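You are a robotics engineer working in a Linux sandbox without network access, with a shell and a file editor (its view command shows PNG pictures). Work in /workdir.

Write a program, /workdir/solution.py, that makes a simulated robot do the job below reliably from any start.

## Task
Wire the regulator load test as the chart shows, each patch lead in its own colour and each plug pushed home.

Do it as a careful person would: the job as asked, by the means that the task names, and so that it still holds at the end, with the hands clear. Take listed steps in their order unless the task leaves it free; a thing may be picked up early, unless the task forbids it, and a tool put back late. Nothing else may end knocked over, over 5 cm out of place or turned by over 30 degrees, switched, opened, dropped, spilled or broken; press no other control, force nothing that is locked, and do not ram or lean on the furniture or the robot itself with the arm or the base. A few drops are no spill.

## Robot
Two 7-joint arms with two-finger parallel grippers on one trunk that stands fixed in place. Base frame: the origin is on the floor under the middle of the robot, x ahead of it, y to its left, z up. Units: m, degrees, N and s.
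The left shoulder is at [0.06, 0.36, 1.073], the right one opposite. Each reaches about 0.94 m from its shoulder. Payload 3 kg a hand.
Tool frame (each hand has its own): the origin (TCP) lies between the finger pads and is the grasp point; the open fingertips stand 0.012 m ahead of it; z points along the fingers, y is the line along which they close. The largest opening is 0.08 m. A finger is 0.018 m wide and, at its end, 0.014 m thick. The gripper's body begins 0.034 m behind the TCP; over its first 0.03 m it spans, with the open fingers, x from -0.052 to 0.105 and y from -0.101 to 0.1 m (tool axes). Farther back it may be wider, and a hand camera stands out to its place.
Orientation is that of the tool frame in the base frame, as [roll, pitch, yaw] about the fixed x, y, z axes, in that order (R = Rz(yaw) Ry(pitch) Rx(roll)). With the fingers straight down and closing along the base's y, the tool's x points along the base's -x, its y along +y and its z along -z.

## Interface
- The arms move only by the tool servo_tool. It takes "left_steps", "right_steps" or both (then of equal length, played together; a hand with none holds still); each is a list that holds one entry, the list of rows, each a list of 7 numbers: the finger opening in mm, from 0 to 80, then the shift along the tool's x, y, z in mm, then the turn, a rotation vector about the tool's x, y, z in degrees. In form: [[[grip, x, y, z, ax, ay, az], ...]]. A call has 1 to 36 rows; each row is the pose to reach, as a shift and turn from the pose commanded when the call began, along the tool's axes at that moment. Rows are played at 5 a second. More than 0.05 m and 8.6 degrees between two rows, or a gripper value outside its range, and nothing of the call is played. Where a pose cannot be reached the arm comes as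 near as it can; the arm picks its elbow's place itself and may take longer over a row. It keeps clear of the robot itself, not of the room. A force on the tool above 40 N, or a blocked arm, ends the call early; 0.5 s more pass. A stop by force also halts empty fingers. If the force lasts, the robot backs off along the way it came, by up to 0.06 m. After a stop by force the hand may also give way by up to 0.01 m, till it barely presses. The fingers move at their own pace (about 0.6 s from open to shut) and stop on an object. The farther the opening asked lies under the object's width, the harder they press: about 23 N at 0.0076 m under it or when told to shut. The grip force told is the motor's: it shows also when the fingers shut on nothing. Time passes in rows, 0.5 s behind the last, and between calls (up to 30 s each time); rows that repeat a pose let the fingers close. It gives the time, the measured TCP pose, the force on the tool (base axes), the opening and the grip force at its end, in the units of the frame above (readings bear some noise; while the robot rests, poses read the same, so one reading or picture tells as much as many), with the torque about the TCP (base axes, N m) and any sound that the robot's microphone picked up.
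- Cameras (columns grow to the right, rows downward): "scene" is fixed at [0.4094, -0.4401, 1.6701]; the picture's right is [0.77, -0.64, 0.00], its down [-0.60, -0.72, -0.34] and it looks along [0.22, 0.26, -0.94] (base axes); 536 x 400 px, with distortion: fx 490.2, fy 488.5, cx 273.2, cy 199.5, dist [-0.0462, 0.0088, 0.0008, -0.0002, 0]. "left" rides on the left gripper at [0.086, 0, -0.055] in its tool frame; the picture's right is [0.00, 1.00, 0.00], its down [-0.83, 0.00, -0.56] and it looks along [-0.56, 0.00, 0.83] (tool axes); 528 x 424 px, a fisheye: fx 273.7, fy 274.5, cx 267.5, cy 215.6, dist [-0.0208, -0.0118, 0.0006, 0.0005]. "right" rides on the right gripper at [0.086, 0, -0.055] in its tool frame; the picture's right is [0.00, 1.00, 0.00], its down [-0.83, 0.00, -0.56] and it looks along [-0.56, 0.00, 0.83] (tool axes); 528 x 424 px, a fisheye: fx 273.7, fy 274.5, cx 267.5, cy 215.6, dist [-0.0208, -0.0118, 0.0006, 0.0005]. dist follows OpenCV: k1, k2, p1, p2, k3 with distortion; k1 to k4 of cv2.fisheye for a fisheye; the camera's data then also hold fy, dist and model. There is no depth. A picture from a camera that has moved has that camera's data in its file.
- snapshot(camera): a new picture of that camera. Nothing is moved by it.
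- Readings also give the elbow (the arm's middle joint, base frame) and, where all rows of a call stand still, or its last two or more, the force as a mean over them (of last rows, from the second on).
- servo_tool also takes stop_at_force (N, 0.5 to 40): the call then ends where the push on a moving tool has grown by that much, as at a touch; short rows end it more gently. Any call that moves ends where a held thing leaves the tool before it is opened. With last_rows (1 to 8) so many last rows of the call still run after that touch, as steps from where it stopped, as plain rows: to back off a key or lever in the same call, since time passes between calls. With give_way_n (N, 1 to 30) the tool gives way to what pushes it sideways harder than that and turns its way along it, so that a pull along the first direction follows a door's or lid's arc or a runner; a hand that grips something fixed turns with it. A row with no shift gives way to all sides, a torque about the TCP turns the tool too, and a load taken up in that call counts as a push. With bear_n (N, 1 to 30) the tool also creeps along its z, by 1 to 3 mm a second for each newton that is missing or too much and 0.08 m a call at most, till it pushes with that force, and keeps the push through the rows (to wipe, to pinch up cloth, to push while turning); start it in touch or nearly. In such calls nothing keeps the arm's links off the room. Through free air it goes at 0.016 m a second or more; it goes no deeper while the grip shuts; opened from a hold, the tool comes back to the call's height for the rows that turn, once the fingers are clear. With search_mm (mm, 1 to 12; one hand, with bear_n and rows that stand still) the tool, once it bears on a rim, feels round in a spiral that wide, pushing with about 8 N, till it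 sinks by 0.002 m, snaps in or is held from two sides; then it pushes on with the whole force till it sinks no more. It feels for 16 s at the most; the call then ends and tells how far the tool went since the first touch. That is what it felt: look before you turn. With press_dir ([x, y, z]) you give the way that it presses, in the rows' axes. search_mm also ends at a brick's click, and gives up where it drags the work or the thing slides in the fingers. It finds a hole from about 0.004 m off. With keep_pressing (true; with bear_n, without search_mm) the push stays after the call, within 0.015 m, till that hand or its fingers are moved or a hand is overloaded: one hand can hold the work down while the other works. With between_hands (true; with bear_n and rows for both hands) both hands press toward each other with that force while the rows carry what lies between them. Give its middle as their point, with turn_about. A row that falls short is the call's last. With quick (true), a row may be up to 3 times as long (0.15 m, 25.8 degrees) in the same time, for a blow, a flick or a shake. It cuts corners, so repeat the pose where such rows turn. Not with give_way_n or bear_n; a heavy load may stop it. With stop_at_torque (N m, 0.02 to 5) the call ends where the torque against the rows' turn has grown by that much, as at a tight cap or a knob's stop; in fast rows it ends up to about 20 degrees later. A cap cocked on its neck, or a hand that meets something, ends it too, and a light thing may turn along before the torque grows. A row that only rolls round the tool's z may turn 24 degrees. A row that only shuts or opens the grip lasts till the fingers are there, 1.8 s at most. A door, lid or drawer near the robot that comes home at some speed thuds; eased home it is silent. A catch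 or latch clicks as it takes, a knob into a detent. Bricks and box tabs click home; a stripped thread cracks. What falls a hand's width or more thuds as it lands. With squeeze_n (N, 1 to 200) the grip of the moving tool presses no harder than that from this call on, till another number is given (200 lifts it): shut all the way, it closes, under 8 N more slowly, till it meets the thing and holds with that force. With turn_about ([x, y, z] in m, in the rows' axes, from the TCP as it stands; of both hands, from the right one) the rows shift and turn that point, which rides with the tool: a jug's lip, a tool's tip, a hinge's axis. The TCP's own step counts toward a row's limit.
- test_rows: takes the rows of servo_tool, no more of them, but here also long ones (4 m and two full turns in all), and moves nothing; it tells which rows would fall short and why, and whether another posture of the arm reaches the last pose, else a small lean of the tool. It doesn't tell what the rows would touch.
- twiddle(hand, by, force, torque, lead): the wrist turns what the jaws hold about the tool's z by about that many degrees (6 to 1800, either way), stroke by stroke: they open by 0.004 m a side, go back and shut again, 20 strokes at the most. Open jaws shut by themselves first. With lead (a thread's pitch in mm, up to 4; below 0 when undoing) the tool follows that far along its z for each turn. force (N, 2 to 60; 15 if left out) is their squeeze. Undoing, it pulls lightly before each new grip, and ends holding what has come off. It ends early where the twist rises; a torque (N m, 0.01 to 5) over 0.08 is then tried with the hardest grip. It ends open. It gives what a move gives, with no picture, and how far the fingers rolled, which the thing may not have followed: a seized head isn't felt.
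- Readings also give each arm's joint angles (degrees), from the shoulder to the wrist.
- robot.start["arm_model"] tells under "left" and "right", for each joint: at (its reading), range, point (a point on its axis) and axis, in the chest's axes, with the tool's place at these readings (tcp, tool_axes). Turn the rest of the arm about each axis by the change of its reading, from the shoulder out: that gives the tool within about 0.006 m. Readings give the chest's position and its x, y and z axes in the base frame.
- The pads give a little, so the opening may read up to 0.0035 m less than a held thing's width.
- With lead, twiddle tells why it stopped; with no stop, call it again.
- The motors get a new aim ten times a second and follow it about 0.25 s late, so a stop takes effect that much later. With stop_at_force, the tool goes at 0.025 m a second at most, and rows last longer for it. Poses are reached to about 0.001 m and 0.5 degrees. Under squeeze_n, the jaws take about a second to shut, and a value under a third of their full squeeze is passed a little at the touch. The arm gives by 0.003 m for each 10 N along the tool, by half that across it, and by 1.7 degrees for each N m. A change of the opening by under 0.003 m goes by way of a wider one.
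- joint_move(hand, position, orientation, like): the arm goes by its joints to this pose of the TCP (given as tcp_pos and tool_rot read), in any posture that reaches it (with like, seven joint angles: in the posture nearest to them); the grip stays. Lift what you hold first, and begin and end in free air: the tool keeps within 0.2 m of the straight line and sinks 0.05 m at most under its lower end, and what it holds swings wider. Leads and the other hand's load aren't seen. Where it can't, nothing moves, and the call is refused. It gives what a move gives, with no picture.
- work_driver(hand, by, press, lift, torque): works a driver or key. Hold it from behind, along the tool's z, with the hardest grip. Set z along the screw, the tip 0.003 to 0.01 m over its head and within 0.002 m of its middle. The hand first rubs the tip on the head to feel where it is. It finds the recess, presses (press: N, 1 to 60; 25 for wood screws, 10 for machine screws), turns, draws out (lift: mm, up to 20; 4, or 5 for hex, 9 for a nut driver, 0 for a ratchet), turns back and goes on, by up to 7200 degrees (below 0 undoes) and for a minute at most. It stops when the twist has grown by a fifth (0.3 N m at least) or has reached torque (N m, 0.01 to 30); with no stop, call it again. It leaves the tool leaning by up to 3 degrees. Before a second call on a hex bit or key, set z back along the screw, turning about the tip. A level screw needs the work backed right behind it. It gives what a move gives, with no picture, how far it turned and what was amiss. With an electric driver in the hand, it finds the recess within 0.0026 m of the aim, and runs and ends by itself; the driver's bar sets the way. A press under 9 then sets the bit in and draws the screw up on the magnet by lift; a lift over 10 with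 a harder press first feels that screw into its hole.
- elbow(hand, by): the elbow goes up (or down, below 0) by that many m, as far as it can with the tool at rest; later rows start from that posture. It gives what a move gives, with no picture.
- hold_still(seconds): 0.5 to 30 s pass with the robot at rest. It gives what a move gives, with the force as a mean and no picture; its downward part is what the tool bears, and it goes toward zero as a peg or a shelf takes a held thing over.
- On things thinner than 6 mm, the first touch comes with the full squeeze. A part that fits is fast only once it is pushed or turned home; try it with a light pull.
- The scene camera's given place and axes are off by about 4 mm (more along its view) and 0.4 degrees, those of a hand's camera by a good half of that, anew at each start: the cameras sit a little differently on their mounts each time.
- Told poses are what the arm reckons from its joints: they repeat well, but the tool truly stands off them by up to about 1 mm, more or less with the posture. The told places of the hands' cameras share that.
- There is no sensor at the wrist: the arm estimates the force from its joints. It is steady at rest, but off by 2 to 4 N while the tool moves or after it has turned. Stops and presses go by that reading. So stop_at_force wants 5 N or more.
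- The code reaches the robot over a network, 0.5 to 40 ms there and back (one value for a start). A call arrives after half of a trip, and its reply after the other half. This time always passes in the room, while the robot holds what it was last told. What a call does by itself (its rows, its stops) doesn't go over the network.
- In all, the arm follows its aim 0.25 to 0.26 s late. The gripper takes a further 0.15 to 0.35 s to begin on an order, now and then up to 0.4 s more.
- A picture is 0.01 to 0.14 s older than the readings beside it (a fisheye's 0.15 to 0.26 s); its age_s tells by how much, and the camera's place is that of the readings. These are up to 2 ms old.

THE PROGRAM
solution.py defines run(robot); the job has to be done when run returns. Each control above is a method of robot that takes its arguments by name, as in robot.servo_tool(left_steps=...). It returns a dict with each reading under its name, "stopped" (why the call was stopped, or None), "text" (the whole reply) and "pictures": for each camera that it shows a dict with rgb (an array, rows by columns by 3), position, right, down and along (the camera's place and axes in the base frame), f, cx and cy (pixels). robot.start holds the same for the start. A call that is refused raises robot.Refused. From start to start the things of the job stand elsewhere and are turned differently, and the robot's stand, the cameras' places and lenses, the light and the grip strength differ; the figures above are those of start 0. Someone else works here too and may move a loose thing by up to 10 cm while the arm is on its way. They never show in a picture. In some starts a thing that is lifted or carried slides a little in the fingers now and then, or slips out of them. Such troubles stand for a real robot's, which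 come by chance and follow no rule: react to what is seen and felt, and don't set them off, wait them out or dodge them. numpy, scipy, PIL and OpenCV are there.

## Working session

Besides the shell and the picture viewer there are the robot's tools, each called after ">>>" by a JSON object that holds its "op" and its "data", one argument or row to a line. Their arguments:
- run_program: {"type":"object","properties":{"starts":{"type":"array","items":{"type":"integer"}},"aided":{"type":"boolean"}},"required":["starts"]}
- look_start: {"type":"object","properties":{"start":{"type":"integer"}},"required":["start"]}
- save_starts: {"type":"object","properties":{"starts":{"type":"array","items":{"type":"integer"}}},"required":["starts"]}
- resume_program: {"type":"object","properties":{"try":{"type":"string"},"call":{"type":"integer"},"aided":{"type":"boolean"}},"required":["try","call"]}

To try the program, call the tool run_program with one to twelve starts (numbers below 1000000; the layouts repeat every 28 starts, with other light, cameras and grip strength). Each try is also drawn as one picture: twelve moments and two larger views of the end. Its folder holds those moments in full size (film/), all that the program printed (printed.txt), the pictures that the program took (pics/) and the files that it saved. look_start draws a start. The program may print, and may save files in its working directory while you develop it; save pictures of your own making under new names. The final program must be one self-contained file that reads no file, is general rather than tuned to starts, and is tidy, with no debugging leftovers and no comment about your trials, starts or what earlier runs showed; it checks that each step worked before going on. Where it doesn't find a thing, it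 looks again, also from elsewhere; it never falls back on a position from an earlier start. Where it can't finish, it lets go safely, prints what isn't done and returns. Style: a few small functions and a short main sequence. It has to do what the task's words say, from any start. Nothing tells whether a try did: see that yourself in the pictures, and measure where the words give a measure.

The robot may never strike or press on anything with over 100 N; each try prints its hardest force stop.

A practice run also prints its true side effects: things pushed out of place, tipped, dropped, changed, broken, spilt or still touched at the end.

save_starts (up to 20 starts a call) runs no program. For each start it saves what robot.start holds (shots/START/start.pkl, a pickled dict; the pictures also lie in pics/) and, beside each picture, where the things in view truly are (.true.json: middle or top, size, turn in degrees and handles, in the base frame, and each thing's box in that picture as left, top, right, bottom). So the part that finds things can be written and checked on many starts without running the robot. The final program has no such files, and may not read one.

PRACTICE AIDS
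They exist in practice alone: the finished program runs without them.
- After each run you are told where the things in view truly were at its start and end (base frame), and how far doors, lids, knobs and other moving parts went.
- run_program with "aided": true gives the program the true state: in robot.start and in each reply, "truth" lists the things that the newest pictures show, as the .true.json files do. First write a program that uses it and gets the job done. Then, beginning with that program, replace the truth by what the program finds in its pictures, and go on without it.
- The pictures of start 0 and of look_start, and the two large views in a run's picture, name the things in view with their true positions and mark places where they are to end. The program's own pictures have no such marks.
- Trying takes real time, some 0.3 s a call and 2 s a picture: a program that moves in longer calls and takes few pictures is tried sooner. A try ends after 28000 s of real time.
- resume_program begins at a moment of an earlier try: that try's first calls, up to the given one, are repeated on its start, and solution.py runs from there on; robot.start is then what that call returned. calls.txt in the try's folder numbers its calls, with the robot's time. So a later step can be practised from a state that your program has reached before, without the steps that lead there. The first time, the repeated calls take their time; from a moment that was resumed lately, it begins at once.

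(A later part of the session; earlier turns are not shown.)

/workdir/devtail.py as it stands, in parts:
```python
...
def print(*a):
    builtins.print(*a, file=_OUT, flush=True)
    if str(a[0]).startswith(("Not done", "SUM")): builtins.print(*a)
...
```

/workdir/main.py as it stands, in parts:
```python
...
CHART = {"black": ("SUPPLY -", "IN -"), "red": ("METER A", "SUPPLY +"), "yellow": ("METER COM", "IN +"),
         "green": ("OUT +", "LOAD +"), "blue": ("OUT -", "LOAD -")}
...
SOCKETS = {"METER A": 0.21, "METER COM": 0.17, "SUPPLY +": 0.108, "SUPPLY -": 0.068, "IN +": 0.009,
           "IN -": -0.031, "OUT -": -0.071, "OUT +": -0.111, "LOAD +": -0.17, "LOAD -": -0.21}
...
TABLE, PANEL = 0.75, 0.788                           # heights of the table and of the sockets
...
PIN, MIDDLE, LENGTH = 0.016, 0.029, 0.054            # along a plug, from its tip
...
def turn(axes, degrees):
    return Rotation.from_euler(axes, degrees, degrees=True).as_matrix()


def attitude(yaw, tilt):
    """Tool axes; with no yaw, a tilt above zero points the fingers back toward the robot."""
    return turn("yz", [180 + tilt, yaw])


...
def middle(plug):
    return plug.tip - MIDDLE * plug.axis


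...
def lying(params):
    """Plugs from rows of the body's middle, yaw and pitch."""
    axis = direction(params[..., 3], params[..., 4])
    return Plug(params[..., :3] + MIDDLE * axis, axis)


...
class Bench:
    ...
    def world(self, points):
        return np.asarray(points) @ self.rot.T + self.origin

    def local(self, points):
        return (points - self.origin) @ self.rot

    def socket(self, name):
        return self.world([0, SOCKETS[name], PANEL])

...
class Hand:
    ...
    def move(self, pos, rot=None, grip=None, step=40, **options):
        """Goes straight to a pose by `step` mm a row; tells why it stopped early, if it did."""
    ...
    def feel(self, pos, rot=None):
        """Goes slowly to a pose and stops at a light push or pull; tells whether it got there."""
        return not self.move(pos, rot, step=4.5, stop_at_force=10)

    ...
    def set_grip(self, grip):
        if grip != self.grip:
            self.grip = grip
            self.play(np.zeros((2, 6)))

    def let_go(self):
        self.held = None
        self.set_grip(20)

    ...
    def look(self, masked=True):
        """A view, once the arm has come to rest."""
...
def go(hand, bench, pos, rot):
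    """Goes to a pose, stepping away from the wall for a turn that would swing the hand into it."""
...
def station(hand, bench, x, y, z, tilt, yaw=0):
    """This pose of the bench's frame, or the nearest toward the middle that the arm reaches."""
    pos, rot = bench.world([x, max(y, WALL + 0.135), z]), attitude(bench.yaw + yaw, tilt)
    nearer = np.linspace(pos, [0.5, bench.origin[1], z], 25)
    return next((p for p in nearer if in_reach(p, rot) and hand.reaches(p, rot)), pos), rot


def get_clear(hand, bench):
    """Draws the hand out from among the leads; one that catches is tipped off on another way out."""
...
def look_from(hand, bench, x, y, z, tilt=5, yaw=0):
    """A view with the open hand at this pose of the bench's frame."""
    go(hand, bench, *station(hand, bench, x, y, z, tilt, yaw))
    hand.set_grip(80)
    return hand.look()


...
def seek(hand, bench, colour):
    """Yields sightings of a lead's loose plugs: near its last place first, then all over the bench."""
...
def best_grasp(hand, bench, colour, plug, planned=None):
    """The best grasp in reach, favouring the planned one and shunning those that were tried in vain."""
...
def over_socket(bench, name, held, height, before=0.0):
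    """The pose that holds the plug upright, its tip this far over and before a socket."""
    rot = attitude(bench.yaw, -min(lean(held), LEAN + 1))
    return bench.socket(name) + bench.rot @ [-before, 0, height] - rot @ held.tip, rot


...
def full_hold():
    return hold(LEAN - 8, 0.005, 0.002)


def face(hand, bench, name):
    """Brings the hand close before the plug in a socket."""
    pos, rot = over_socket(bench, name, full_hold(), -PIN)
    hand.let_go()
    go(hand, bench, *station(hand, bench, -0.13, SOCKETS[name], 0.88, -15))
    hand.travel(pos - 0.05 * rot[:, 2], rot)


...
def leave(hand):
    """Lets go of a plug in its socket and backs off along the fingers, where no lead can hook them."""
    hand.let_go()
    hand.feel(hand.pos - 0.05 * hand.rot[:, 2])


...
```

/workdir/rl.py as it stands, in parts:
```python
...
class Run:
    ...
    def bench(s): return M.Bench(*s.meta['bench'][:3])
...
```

View /workdir/v/a.png

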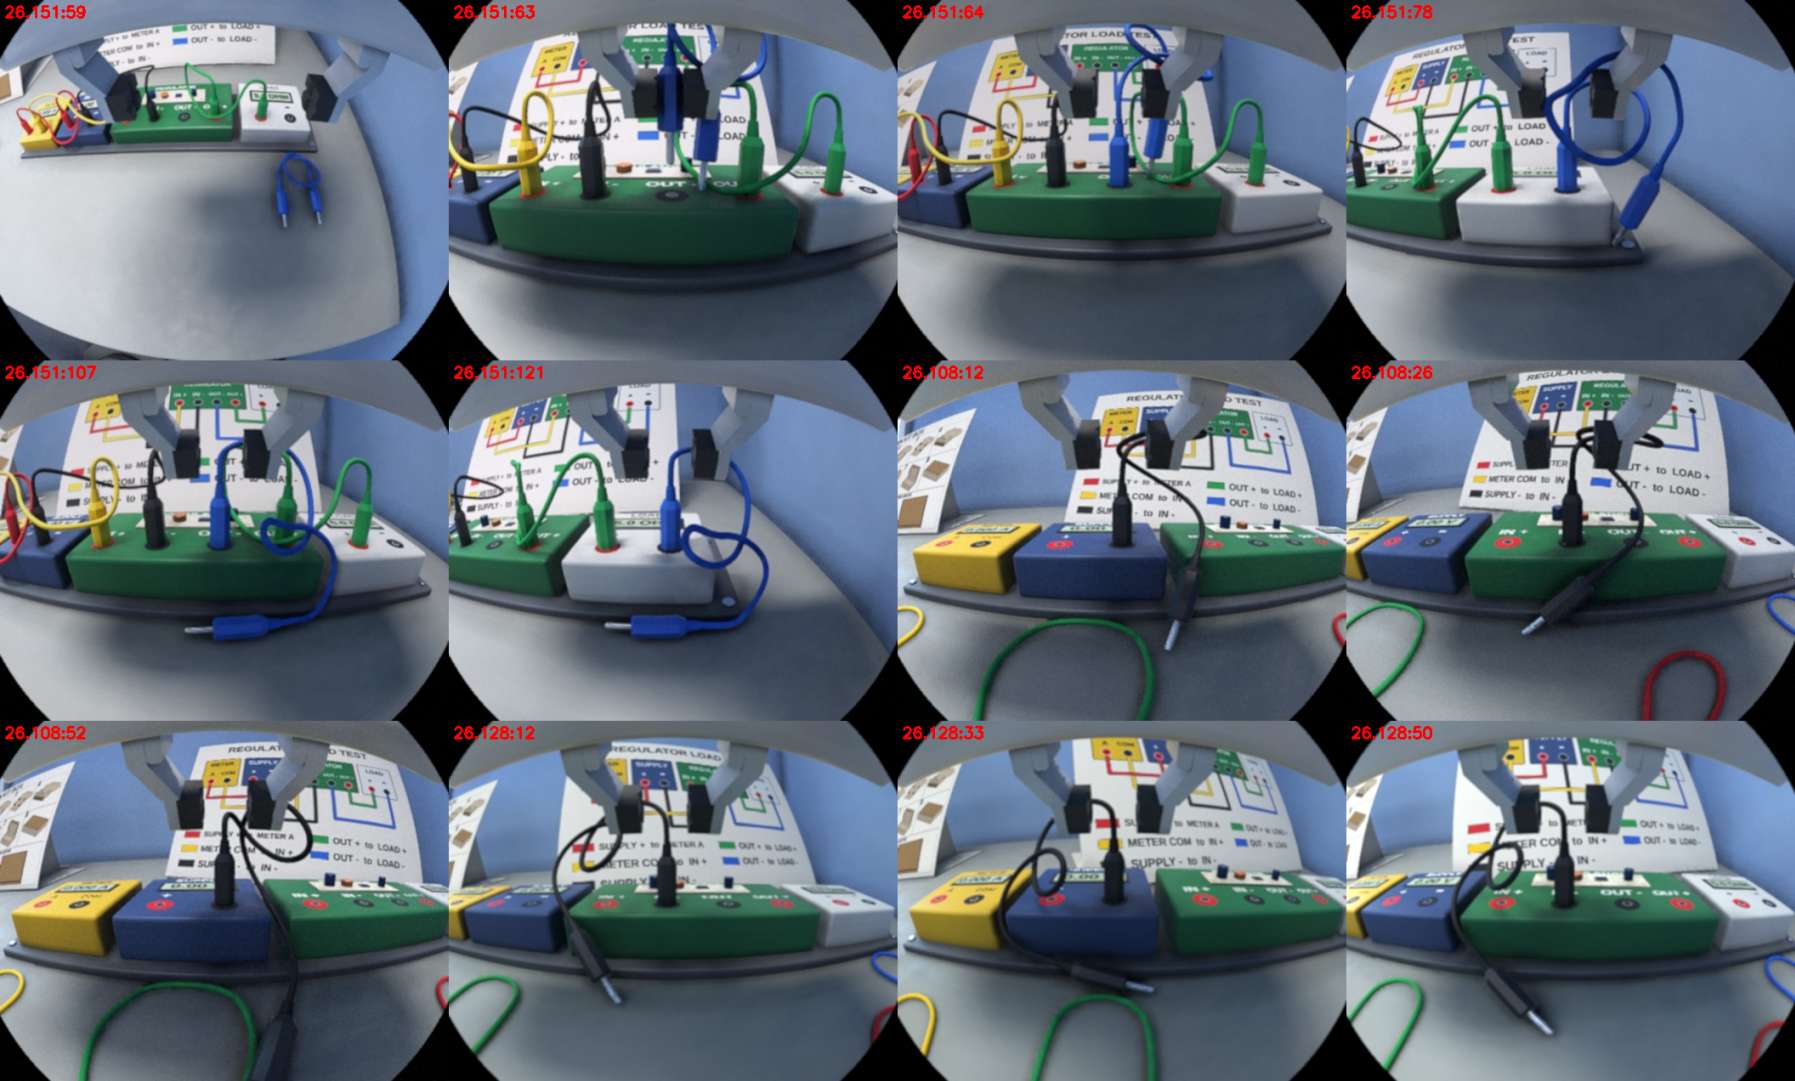

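```bash
cd /workdir && cat > e7.py <<'E'
def experiment(robot, hand, bench, info):
    name = info["name"]; colour = next(c for c in CHART if name in CHART[c]); bench.plugged.add(name)
    def state():
        hand.look()
        T = sorted([t for t in _P.truth if t["name"].startswith(colour)], key=lambda t: np.linalg.norm(t["centre"] - bench.socket(name)))
        rel = (np.array(T[1]["centre"]) - bench.socket(name))
        print("SUM", T[0]["centre"][2], T[0]["yaw"], "free", (rel * 1000).round(), T[1]["tilt"], T[1]["yaw"] + 90)
        return rel
    way = np.sign(state()[1])
    pos, rot = over_socket(bench, name, full_hold(), -PIN)
    def at(yaw): R = turn("z", yaw); return bench.socket(name) + R @ (pos - bench.socket(name)), R @ rot
    for k in range(2):
        hand.feel(*at(0)); hand.feel(*at(-45 * way)); hand.feel(*at(-45 * way))
        hand.set_grip(0)
        for yaw in (0, 45 * way):
            hand.move(*at(yaw), step=5, stop_at_torque=0.6)
        hand.let_go(); hand.feel(*at(0)); leave(hand)
        state()
        get_clear(hand, bench)
        c = choose_once(hand, bench, colour); state()
        face(hand, bench, name)
def choose_once(hand, bench, colour):
    plugs = next(seek(hand, bench, colour))
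    print("SUM found", [((1000*(middle(p) - bench.origin)).round().tolist(), (g := best_grasp(hand, bench, colour, p)) and round(float(g.cost), 1)) for p in plugs])
E
sed -i 's/; bench.plugged.add(name)$/; bench.plugged = bench.plugged - set(CHART[colour]) | {name}; bench.last_seen[colour] = bench.socket(name)/' e7.py
python3 mkx.py e7.py 26.108:12,26.128:12,26.151:107
```

```text
026_start108 call 83
026_start128 call 99
026_start151 call 890
```

>>> {"op": "resume_program", "data": {
  "try": "026_start108",
  "call": 83,
  "aided": true
}}

```text
start 108: the program ran to its end; ended at 202 s after 54 calls; force stops 0; side effects: lt black lead is still touched; picture: runs/027_start108/film.png
truly, at the start (base frame, m): yellow patch lead middle [0.56, 0.052, 0.753]; yellow patch plug middle [0.479, 0.106, 0.756], turned -111.0 degrees; yellow patch plug middle [0.464, 0.065, 0.756], turned -111.0 degrees; green patch lead middle [0.581, -0.089, 0.753]; green patch plug middle [0.491, -0.058, 0.756], turned -96.0 degrees; green patch plug middle [0.487, -0.102, 0.756], turned -96.0 degrees; black patch lead middle [0.602, -0.221, 0.77]; black patch plug middle [0.565, -0.18, 0.756], turned -118.0 degrees; black patch plug middle [0.544, -0.219, 0.756], turned -120.0 degrees; red patch lead middle [0.551, -0.239, 0.753]; red patch plug middle [0.473, -0.18, 0.756], turned -89.0 degrees; red patch plug middle [0.473, -0.224, 0.756], turned -89.0 degrees; blue patch lead middle [0.579, -0.401, 0.753]; blue patch plug middle [0.49, -0.403, 0.756], turned -89.0 degrees; blue patch plug middle [0.491, -0.447, 0.756], turned -89.0 degrees; fuse pack middle [0.66, 0.225, 0.758], turned -4.0 degrees
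truly, at the end (base frame, m): yellow patch lead middle [0.56, 0.052, 0.753]; yellow patch plug middle [0.479, 0.106, 0.756], turned -111.0 degrees; yellow patch plug middle [0.464, 0.065, 0.756], turned -111.0 degrees; green patch lead middle [0.58, -0.086, 0.753]; green patch plug middle [0.491, -0.058, 0.756], turned -96.0 degrees; green patch plug middle [0.485, -0.1, 0.756], turned -93.0 degrees; black patch lead middle [0.659, -0.154, 0.821]; black patch plug middle [0.664, -0.112, 0.799], turned 92.0 degrees; black patch plug middle [0.62, -0.145, 0.763], turned -149.0 degrees; red patch lead middle [0.551, -0.24, 0.753]; red patch plug middle [0.473, -0.181, 0.756], turned -91.0 degrees; red patch plug middle [0.473, -0.224, 0.756], turned -89.0 degrees; blue patch lead middle [0.579, -0.401, 0.753]; blue patch plug middle [0.49, -0.403, 0.756], turned -89.0 degrees; blue patch plug middle [0.491, -0.447, 0.756], turned -89.0 degrees; wiring chart middle [0.923, -0.248, 0.883], turned -108.0 degrees
truly, parts that move: brown kit box inner wall turns from 90 (shut) to 0 (open) degrees: 0 at the start, 0 to 0 on the way, 0 at the end
SUM 26.108:12
SUM 0.799 -90.0 free [-41. -31. -19.] 47 -26.0
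SUM 0.799 -179.0 free [-38. -24. -18.] 46 -48.0
SUM found []
SUM 0.799 -179.0 free [-38. -24. -18.] 46 -48.0
SUM 0.799 92.0 free [-42. -31. -23.] 58 -51.0
SUM found []
SUM 0.799 92.0 free [-44. -32. -24.] 62 -50.0
SUM z [0.756, 0.756, 0.756, 0.756, 0.756, 0.756, 0.756, 0.763] 9
SUM cpu 7 calls 54 pics 11
```

>>> {"op": "resume_program", "data": {
  "try": "026_start128",
  "call": 99,
  "aided": true
}}

```text
start 128: the program ran to its end; ended at 221 s after 53 calls; force stops 0; side effects: lt black lead is still touched; picture: runs/028_start128/film.png
truly, at the start (base frame, m): yellow patch lead middle [0.634, 0.004, 0.753]; yellow patch plug middle [0.537, 0.01, 0.756], turned -81.0 degrees; yellow patch plug middle [0.544, -0.034, 0.756], turned -81.0 degrees; green patch lead middle [0.657, -0.105, 0.753]; green patch plug middle [0.564, -0.074, 0.756], turned -95.0 degrees; green patch plug middle [0.56, -0.118, 0.756], turned -95.0 degrees; black patch lead middle [0.703, -0.161, 0.761]; black patch plug middle [0.651, -0.148, 0.756], turned -85.0 degrees; black patch plug middle [0.655, -0.191, 0.756], turned -85.0 degrees; red patch lead middle [0.621, -0.311, 0.753]; red patch plug middle [0.556, -0.238, 0.756], turned -126.0 degrees; red patch plug middle [0.531, -0.273, 0.756], turned -126.0 degrees; blue patch lead middle [0.677, -0.404, 0.753]; blue patch plug middle [0.583, -0.428, 0.756], turned -63.0 degrees; blue patch plug middle [0.603, -0.467, 0.756], turned -63.0 degrees; logic analyser middle [0.64, 0.23, 0.758], turned 7.0 degrees
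truly, at the end (base frame, m): yellow patch lead middle [0.634, 0.004, 0.753]; yellow patch plug middle [0.537, 0.01, 0.756], turned -81.0 degrees; yellow patch plug middle [0.544, -0.034, 0.756], turned -81.0 degrees; green patch lead middle [0.658, -0.104, 0.753]; green patch plug middle [0.564, -0.074, 0.756], turned -95.0 degrees; green patch plug middle [0.563, -0.118, 0.756], turned -94.0 degrees; black patch lead middle [0.73, -0.195, 0.805]; black patch plug middle [0.725, -0.24, 0.758], turned 3.0 degrees; black patch plug middle [0.764, -0.211, 0.799], turned 84.0 degrees; red patch lead middle [0.621, -0.311, 0.753]; red patch plug middle [0.556, -0.238, 0.756], turned -126.0 degrees; red patch plug middle [0.531, -0.273, 0.756], turned -126.0 degrees; blue patch lead middle [0.677, -0.404, 0.753]; blue patch plug middle [0.583, -0.428, 0.756], turned -63.0 degrees; blue patch plug middle [0.603, -0.467, 0.756], turned -63.0 degrees; wiring chart middle [1.013, -0.255, 0.883], turned -74.0 degrees
truly, parts that move: brown kit box inner wall turns from 90 (shut) to 0 (open) degrees: 0 at the start, 0 to 0 on the way, 0 at the end
SUM 26.128:12
SUM 0.799 -90.0 free [-38.  38. -20.] 51 25.0
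SUM 0.799 -2.0 free [-52.   6. -25.] 64 45.0
SUM found [([-52.0, -22.0, 766.0], 2.4)]
SUM 0.799 -2.0 free [-52.   6. -25.] 64 45.0
SUM 0.799 84.0 free [-44. -16. -28.] 71 75.0
SUM found [([-39.0, -57.0, 758.0], None)]
SUM 0.799 84.0 free [-38. -30. -30.] 78 92.0
SUM z [0.756, 0.756, 0.756, 0.756, 0.756, 0.756, 0.756, 0.756, 0.758] 10
SUM cpu 8 calls 53 pics 11
```

>>> {"op": "resume_program", "data": {
  "try": "026_start151",
  "call": 890,
  "aided": true
}}

```text
start 151: the program ran to its end; ended at 1457 s after 54 calls; force stops 1, the hardest at 40 N; side effects: lt blue lead is still touched; picture: runs/029_start151/film.png
truly, at the start (base frame, m): yellow patch lead middle [0.576, -0.09, 0.753]; yellow patch plug middle [0.481, -0.063, 0.756], turned -83.0 degrees; yellow patch plug middle [0.486, -0.107, 0.756], turned -83.0 degrees; green patch lead middle [0.597, -0.185, 0.753]; green patch plug middle [0.52, -0.148, 0.756], turned -100.0 degrees; green patch plug middle [0.512, -0.191, 0.756], turned -100.0 degrees; black patch lead middle [0.52, -0.231, 0.753]; black patch plug middle [0.424, -0.206, 0.756], turned -83.0 degrees; black patch plug middle [0.429, -0.25, 0.756], turned -83.0 degrees; red patch lead middle [0.571, -0.379, 0.753]; red patch plug middle [0.482, -0.338, 0.756], turned -101.0 degrees; red patch plug middle [0.473, -0.381, 0.756], turned -101.0 degrees; blue patch lead middle [0.603, -0.497, 0.76]; blue patch plug middle [0.554, -0.471, 0.756], turned -88.0 degrees; blue patch plug middle [0.555, -0.515, 0.756], turned -88.0 degrees; logic analyser middle [0.54, 0.13, 0.758], turned 7.0 degrees
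truly, at the end (base frame, m): yellow patch lead middle [0.656, -0.211, 0.82]; yellow patch plug middle [0.664, -0.11, 0.8], turned 135.0 degrees; yellow patch plug middle [0.664, -0.271, 0.799], turned -99.0 degrees; green patch lead middle [0.672, -0.391, 0.819]; green patch plug middle [0.664, -0.391, 0.799], turned -88.0 degrees; green patch plug middle [0.664, -0.45, 0.799], turned 92.0 degrees; black patch lead middle [0.71, -0.271, 0.822]; black patch plug middle [0.664, -0.212, 0.799], turned -136.0 degrees; black patch plug middle [0.664, -0.311, 0.8], turned -102.0 degrees; red patch lead middle [0.662, -0.148, 0.814]; red patch plug middle [0.664, -0.07, 0.799], turned 90.0 degrees; red patch plug middle [0.664, -0.172, 0.799], turned -92.0 degrees; blue patch lead middle [0.623, -0.377, 0.805]; blue patch plug middle [0.664, -0.351, 0.799], turned 138.0 degrees; blue patch plug middle [0.624, -0.35, 0.756], turned 165.0 degrees; wiring chart middle [0.933, -0.289, 0.883], turned -87.0 degrees
truly, parts that move: brown kit box left front ear turns from 90 (shut) to 0 (open) degrees: -0 at the start, -0 to -0 on the way, -0 at the end
SUM 26.151:107
SUM 0.799 -89.0 free [-39.  -8. -32.] 90 -85.0
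SUM 0.799 -161.0 free [-42.  -7. -32.] 90 267.0
SUM found [([-44.0, -77.0, 757.0], None)]
SUM 0.799 -161.0 free [-42.  -5. -32.] 90 256.0
SUM 0.799 138.0 free [-39.  -0. -32.] 90 256.0
SUM found [([-42.0, -72.0, 757.0], None)]
SUM 0.799 138.0 free [-40.   1. -32.] 90 256.0
SUM z [0.756, 0.8, 0.8] 10
SUM cpu 6 calls 54 pics 11
```

```bash
cd /workdir && cat > e8.py <<'E'
def experiment(robot, hand, bench, info):
    name = info["name"]; colour = next(c for c in CHART if name in CHART[c]); bench.plugged = bench.plugged - set(CHART[colour]) | {name}
    def state():
        hand.look()
        T = sorted([t for t in _P.truth if t["name"].startswith(colour)], key=lambda t: np.linalg.norm(t["centre"] - bench.socket(name)))
        rel = (np.array(T[1]["centre"]) - bench.socket(name))
        print("SUM", T[0]["centre"][2], "free", (rel * 1000).round(), 90 - T[1]["tilt"], T[1]["yaw"] + 90)
        return lying(np.r_[T[1]["centre"], T[1]["yaw"] + 90, 90 - T[1]["tilt"]])
    get_clear(hand, bench); y = SOCKETS[name]
    for s in (-0.06, 0.06): look_from(hand, bench, -0.13, y + s, 0.94)
    go(hand, bench, *station(hand, bench, -0.13, y + 0.06, 0.95, 0, 90))
    for x, s in ((0, 0.13), (0, 0.06), (0, -0.01), (0.03, -0.01), (0.03, 0.06), (0.03, 0.13)): look_from(hand, bench, x, y + s, 0.95, 15, 90)
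    go(hand, bench, *station(hand, bench, -0.13, y + 0.06, 0.95, 0, 90))
    go(hand, bench, *station(hand, bench, -0.13, y, 0.92, 0, 0))
    for k in range(2):
        plug = state()
        rake(hand, bench, plug)
        get_clear(hand, bench); go(hand, bench, *station(hand, bench, -0.13, y, 0.88, 0, 0)); hand.set_grip(80)
    state()
def rake(hand, bench, plug):
    rot = attitude(bench.yaw, -35); edge = rot @ [0.009, 0, 0.012]
    y = bench.local(plug.tip - 0.015 * plug.axis)[1]
    def at(x, z): return bench.world([x, y, TABLE + z]) - edge, rot
    hand.set_grip(0)
    go(hand, bench, *at(-0.11, 0.07))
    hand.feel(*at(-0.037, 0.028)); hand.look()
    hand.feel(*at(-0.036, 0.007)); hand.look()
    hand.feel(*at(-0.046, 0.007))
    hand.feel(*at(-0.09, 0.007))
E
python3 mkx.py e8.py 26.108:12,26.108:26,26.128:33,26.151:107,26.151:64,22.24:26
```

```text
026_start108 call 83
026_start108 call 160
026_start128 call 207
026_start151 call 890
026_start151 call 607
022_start24 call 176
```

>>> {"op": "resume_program", "data": {
  "try": "026_start108",
  "call": 83,
  "aided": true
}}

```text
start 108: the program ran to its end; ended at 216 s after 73 calls; force stops 0; side effects: none; picture: runs/030_start108/film.png
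truly, at the start (base frame, m): yellow patch lead middle [0.56, 0.052, 0.753]; yellow patch plug middle [0.479, 0.106, 0.756], turned -111.0 degrees; yellow patch plug middle [0.464, 0.065, 0.756], turned -111.0 degrees; green patch lead middle [0.581, -0.089, 0.753]; green patch plug middle [0.491, -0.058, 0.756], turned -96.0 degrees; green patch plug middle [0.487, -0.102, 0.756], turned -96.0 degrees; black patch lead middle [0.602, -0.221, 0.77]; black patch plug middle [0.565, -0.18, 0.756], turned -118.0 degrees; black patch plug middle [0.544, -0.219, 0.756], turned -120.0 degrees; red patch lead middle [0.551, -0.239, 0.753]; red patch plug middle [0.473, -0.18, 0.756], turned -89.0 degrees; red patch plug middle [0.473, -0.224, 0.756], turned -89.0 degrees; blue patch lead middle [0.579, -0.401, 0.753]; blue patch plug middle [0.49, -0.403, 0.756], turned -89.0 degrees; blue patch plug middle [0.491, -0.447, 0.756], turned -89.0 degrees; fuse pack middle [0.66, 0.225, 0.758], turned -4.0 degrees
truly, at the end (base frame, m): yellow patch lead middle [0.56, 0.052, 0.753]; yellow patch plug middle [0.479, 0.106, 0.756], turned -111.0 degrees; yellow patch plug middle [0.464, 0.065, 0.756], turned -111.0 degrees; green patch lead middle [0.579, -0.077, 0.753]; green patch plug middle [0.49, -0.058, 0.756], turned -90.0 degrees; green patch plug middle [0.483, -0.099, 0.756], turned -89.0 degrees; black patch lead middle [0.661, -0.14, 0.834]; black patch plug middle [0.664, -0.112, 0.799], turned -90.0 degrees; black patch plug middle [0.628, -0.127, 0.765], turned -147.0 degrees; red patch lead middle [0.551, -0.24, 0.753]; red patch plug middle [0.473, -0.181, 0.756], turned -91.0 degrees; red patch plug middle [0.473, -0.224, 0.756], turned -89.0 degrees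; blue patch lead middle [0.579, -0.401, 0.753]; blue patch plug middle [0.49, -0.403, 0.756], turned -89.0 degrees; blue patch plug middle [0.491, -0.447, 0.756], turned -89.0 degrees; brown kit box inner wall middle [0.437, 0.43, 0.751], turned to 0.0 degrees (shut 90.0, open 0.0)
truly, parts that move: brown kit box inner wall turns from 90 (shut) to 0 (open) degrees: 0 at the start, 0 to 0 on the way, 0 at the end
SUM 26.108:12
SUM 0.799 free [-41. -31. -19.] 43 -26.0
SUM 0.799 free [-39. -15. -23.] 30 -54.0
SUM 0.799 free [-37. -15. -23.] 30 -57.0
SUM z [0.756, 0.756, 0.756, 0.756, 0.756, 0.756, 0.756, 0.756, 0.765] 10
SUM cpu 3 calls 73 pics 17
```

>>> {"op": "resume_program", "data": {
  "try": "026_start108",
  "call": 160,
  "aided": true
}}

```text
start 108: the program ran to its end; ended at 363 s after 68 calls; force stops 1, the hardest at 40 N; side effects: none; picture: runs/031_start108/film.png
truly, at the start (base frame, m): yellow patch lead middle [0.56, 0.052, 0.753]; yellow patch plug middle [0.479, 0.106, 0.756], turned -111.0 degrees; yellow patch plug middle [0.464, 0.065, 0.756], turned -111.0 degrees; green patch lead middle [0.581, -0.089, 0.753]; green patch plug middle [0.491, -0.058, 0.756], turned -96.0 degrees; green patch plug middle [0.487, -0.102, 0.756], turned -96.0 degrees; black patch lead middle [0.602, -0.221, 0.77]; black patch plug middle [0.565, -0.18, 0.756], turned -118.0 degrees; black patch plug middle [0.544, -0.219, 0.756], turned -120.0 degrees; red patch lead middle [0.551, -0.239, 0.753]; red patch plug middle [0.473, -0.18, 0.756], turned -89.0 degrees; red patch plug middle [0.473, -0.224, 0.756], turned -89.0 degrees; blue patch lead middle [0.579, -0.401, 0.753]; blue patch plug middle [0.49, -0.403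, 0.756], turned -89.0 degrees; blue patch plug middle [0.491, -0.447, 0.756], turned -89.0 degrees; fuse pack middle [0.66, 0.225, 0.758], turned -4.0 degrees
truly, at the end (base frame, m): yellow patch lead middle [0.56, 0.052, 0.753]; yellow patch plug middle [0.479, 0.106, 0.756], turned -111.0 degrees; yellow patch plug middle [0.464, 0.065, 0.756], turned -111.0 degrees; green patch lead middle [0.58, -0.087, 0.753]; green patch plug middle [0.491, -0.058, 0.756], turned -96.0 degrees; green patch plug middle [0.485, -0.1, 0.756], turned -92.0 degrees; black patch lead middle [0.666, -0.239, 0.831]; black patch plug middle [0.664, -0.211, 0.799], turned -90.0 degrees; black patch plug middle [0.604, -0.24, 0.765], turned -115.0 degrees; red patch lead middle [0.537, -0.238, 0.753]; red patch plug middle [0.46, -0.183, 0.756], turned -85.0 degrees; red patch plug middle [0.454, -0.225, 0.756], turned -88.0 degrees; blue patch lead middle [0.579, -0.401, 0.753]; blue patch plug middle [0.49, -0.403, 0.756], turned -89.0 degrees; blue patch plug middle [0.491, -0.447, 0.756], turned -89.0 degrees; brown kit box inner wall middle [0.437, 0.43, 0.751], turned to 0.0 degrees (shut 90.0, open 0.0)
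truly, parts that move: brown kit box inner wall turns from 90 (shut) to 0 (open) degrees: 0 at the start, 0 to 0 on the way, 0 at the end
SUM 26.108:26
SUM 0.799 free [-34.   6. -21.] 35 -58.0
SUM 0.799 free [-56. -11. -23.] 30 -39.0
SUM 0.799 free [-61. -29. -23.] 31 -25.0
SUM z [0.756, 0.756, 0.756, 0.756, 0.756, 0.756, 0.756, 0.756, 0.765] 10
SUM cpu 3 calls 68 pics 17
```

>>> {"op": "resume_program", "data": {
  "try": "026_start128",
  "call": 207,
  "aided": true
}}

```text
start 128: the program ran to its end; ended at 441 s after 69 calls; force stops 0; side effects: none; picture: runs/032_start128/film.png
truly, at the start (base frame, m): yellow patch lead middle [0.634, 0.004, 0.753]; yellow patch plug middle [0.537, 0.01, 0.756], turned -81.0 degrees; yellow patch plug middle [0.544, -0.034, 0.756], turned -81.0 degrees; green patch lead middle [0.657, -0.105, 0.753]; green patch plug middle [0.564, -0.074, 0.756], turned -95.0 degrees; green patch plug middle [0.56, -0.118, 0.756], turned -95.0 degrees; black patch lead middle [0.703, -0.161, 0.761]; black patch plug middle [0.651, -0.148, 0.756], turned -85.0 degrees; black patch plug middle [0.655, -0.191, 0.756], turned -85.0 degrees; red patch lead middle [0.621, -0.311, 0.753]; red patch plug middle [0.556, -0.238, 0.756], turned -126.0 degrees; red patch plug middle [0.531, -0.273, 0.756], turned -126.0 degrees; blue patch lead middle [0.677, -0.404, 0.753]; blue patch plug middle [0.583, -0.428, 0.756], turned -63.0 degrees; blue patch plug middle [0.603, -0.467, 0.756], turned -63.0 degrees; logic analyser middle [0.64, 0.23, 0.758], turned 7.0 degrees
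truly, at the end (base frame, m): yellow patch lead middle [0.634, 0.004, 0.753]; yellow patch plug middle [0.537, 0.01, 0.756], turned -81.0 degrees; yellow patch plug middle [0.544, -0.034, 0.756], turned -81.0 degrees; green patch lead middle [0.631, -0.086, 0.753]; green patch plug middle [0.541, -0.073, 0.756], turned -81.0 degrees; green patch plug middle [0.532, -0.118, 0.756], turned -80.0 degrees; black patch lead middle [0.753, -0.072, 0.809]; black patch plug middle [0.696, -0.097, 0.758], turned -47.0 degrees; black patch plug middle [0.764, -0.112, 0.799], turned -90.0 degrees; red patch lead middle [0.621, -0.311, 0.753]; red patch plug middle [0.556, -0.238, 0.756], turned -126.0 degrees; red patch plug middle [0.531, -0.273, 0.756], turned -126.0 degrees; blue patch lead middle [0.677, -0.404, 0.753]; blue patch plug middle [0.583, -0.428, 0.756], turned -63.0 degrees; blue patch plug middle [0.603, -0.467, 0.756], turned -63.0 degrees; logic analyser middle [0.64, 0.23, 0.758], turned 7.0 degrees
truly, parts that move: brown kit box inner wall turns from 90 (shut) to 0 (open) degrees: 0 at the start, 0 to 0 on the way, 0 at the end
SUM 26.128:33
SUM 0.799 free [-37.   3. -30.] 11 69.0
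SUM 0.799 free [-42.  -2. -30.] 10 69.0
SUM 0.799 free [-67.  14. -30.] 12 43.0
SUM z [0.756, 0.756, 0.756, 0.756, 0.756, 0.756, 0.756, 0.756, 0.758] 10
SUM cpu 3 calls 69 pics 17
```

>>> {"op": "resume_program", "data": {
  "try": "026_start151",
  "call": 890,
  "aided": true
}}

```text
start 151: the program ran to its end; ended at 1490 s after 70 calls; force stops 0; side effects: none; picture: runs/033_start151/film.png
truly, at the start (base frame, m): yellow patch lead middle [0.576, -0.09, 0.753]; yellow patch plug middle [0.481, -0.063, 0.756], turned -83.0 degrees; yellow patch plug middle [0.486, -0.107, 0.756], turned -83.0 degrees; green patch lead middle [0.597, -0.185, 0.753]; green patch plug middle [0.52, -0.148, 0.756], turned -100.0 degrees; green patch plug middle [0.512, -0.191, 0.756], turned -100.0 degrees; black patch lead middle [0.52, -0.231, 0.753]; black patch plug middle [0.424, -0.206, 0.756], turned -83.0 degrees; black patch plug middle [0.429, -0.25, 0.756], turned -83.0 degrees; red patch lead middle [0.571, -0.379, 0.753]; red patch plug middle [0.482, -0.338, 0.756], turned -101.0 degrees; red patch plug middle [0.473, -0.381, 0.756], turned -101.0 degrees; blue patch lead middle [0.603, -0.497, 0.76]; blue patch plug middle [0.554, -0.471, 0.756], turned -88.0 degrees; blue patch plug middle [0.555, -0.515, 0.756], turned -88.0 degrees; logic analyser middle [0.54, 0.13, 0.758], turned 7.0 degrees
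truly, at the end (base frame, m): yellow patch lead middle [0.661, -0.212, 0.831]; yellow patch plug middle [0.664, -0.11, 0.8], turned 135.0 degrees; yellow patch plug middle [0.664, -0.271, 0.799], turned -90.0 degrees; green patch lead middle [0.676, -0.39, 0.822]; green patch plug middle [0.664, -0.391, 0.799], turned -90.0 degrees; green patch plug middle [0.664, -0.45, 0.799], turned 90.0 degrees; black patch lead middle [0.711, -0.268, 0.827]; black patch plug middle [0.664, -0.212, 0.799], turned -136.0 degrees; black patch plug middle [0.664, -0.311, 0.799], turned -90.0 degrees; red patch lead middle [0.662, -0.148, 0.814]; red patch plug middle [0.664, -0.07, 0.799], turned 90.0 degrees; red patch plug middle [0.664, -0.172, 0.799], turned -92.0 degrees; blue patch lead middle [0.645, -0.391, 0.808]; blue patch plug middle [0.664, -0.351, 0.799], turned -89.0 degrees; blue patch plug middle [0.598, -0.364, 0.756], turned -154.0 degrees; brown kit box left front ear middle [0.481, 0.441, 0.751], turned to -0.0 degrees (shut 90.0, open 0.0)
truly, parts that move: brown kit box left front ear turns from 90 (shut) to 0 (open) degrees: -0 at the start, -0 to -0 on the way, -0 at the end
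SUM 26.151:107
SUM 0.799 free [-39.  -8. -32.] 0 -85.0
SUM 0.799 free [-67. -13. -32.] 0 -63.0
SUM 0.799 free [-65. -14. -32.] 0 -64.0
SUM z [0.756, 0.8] 10
SUM cpu 3 calls 70 pics 17
```

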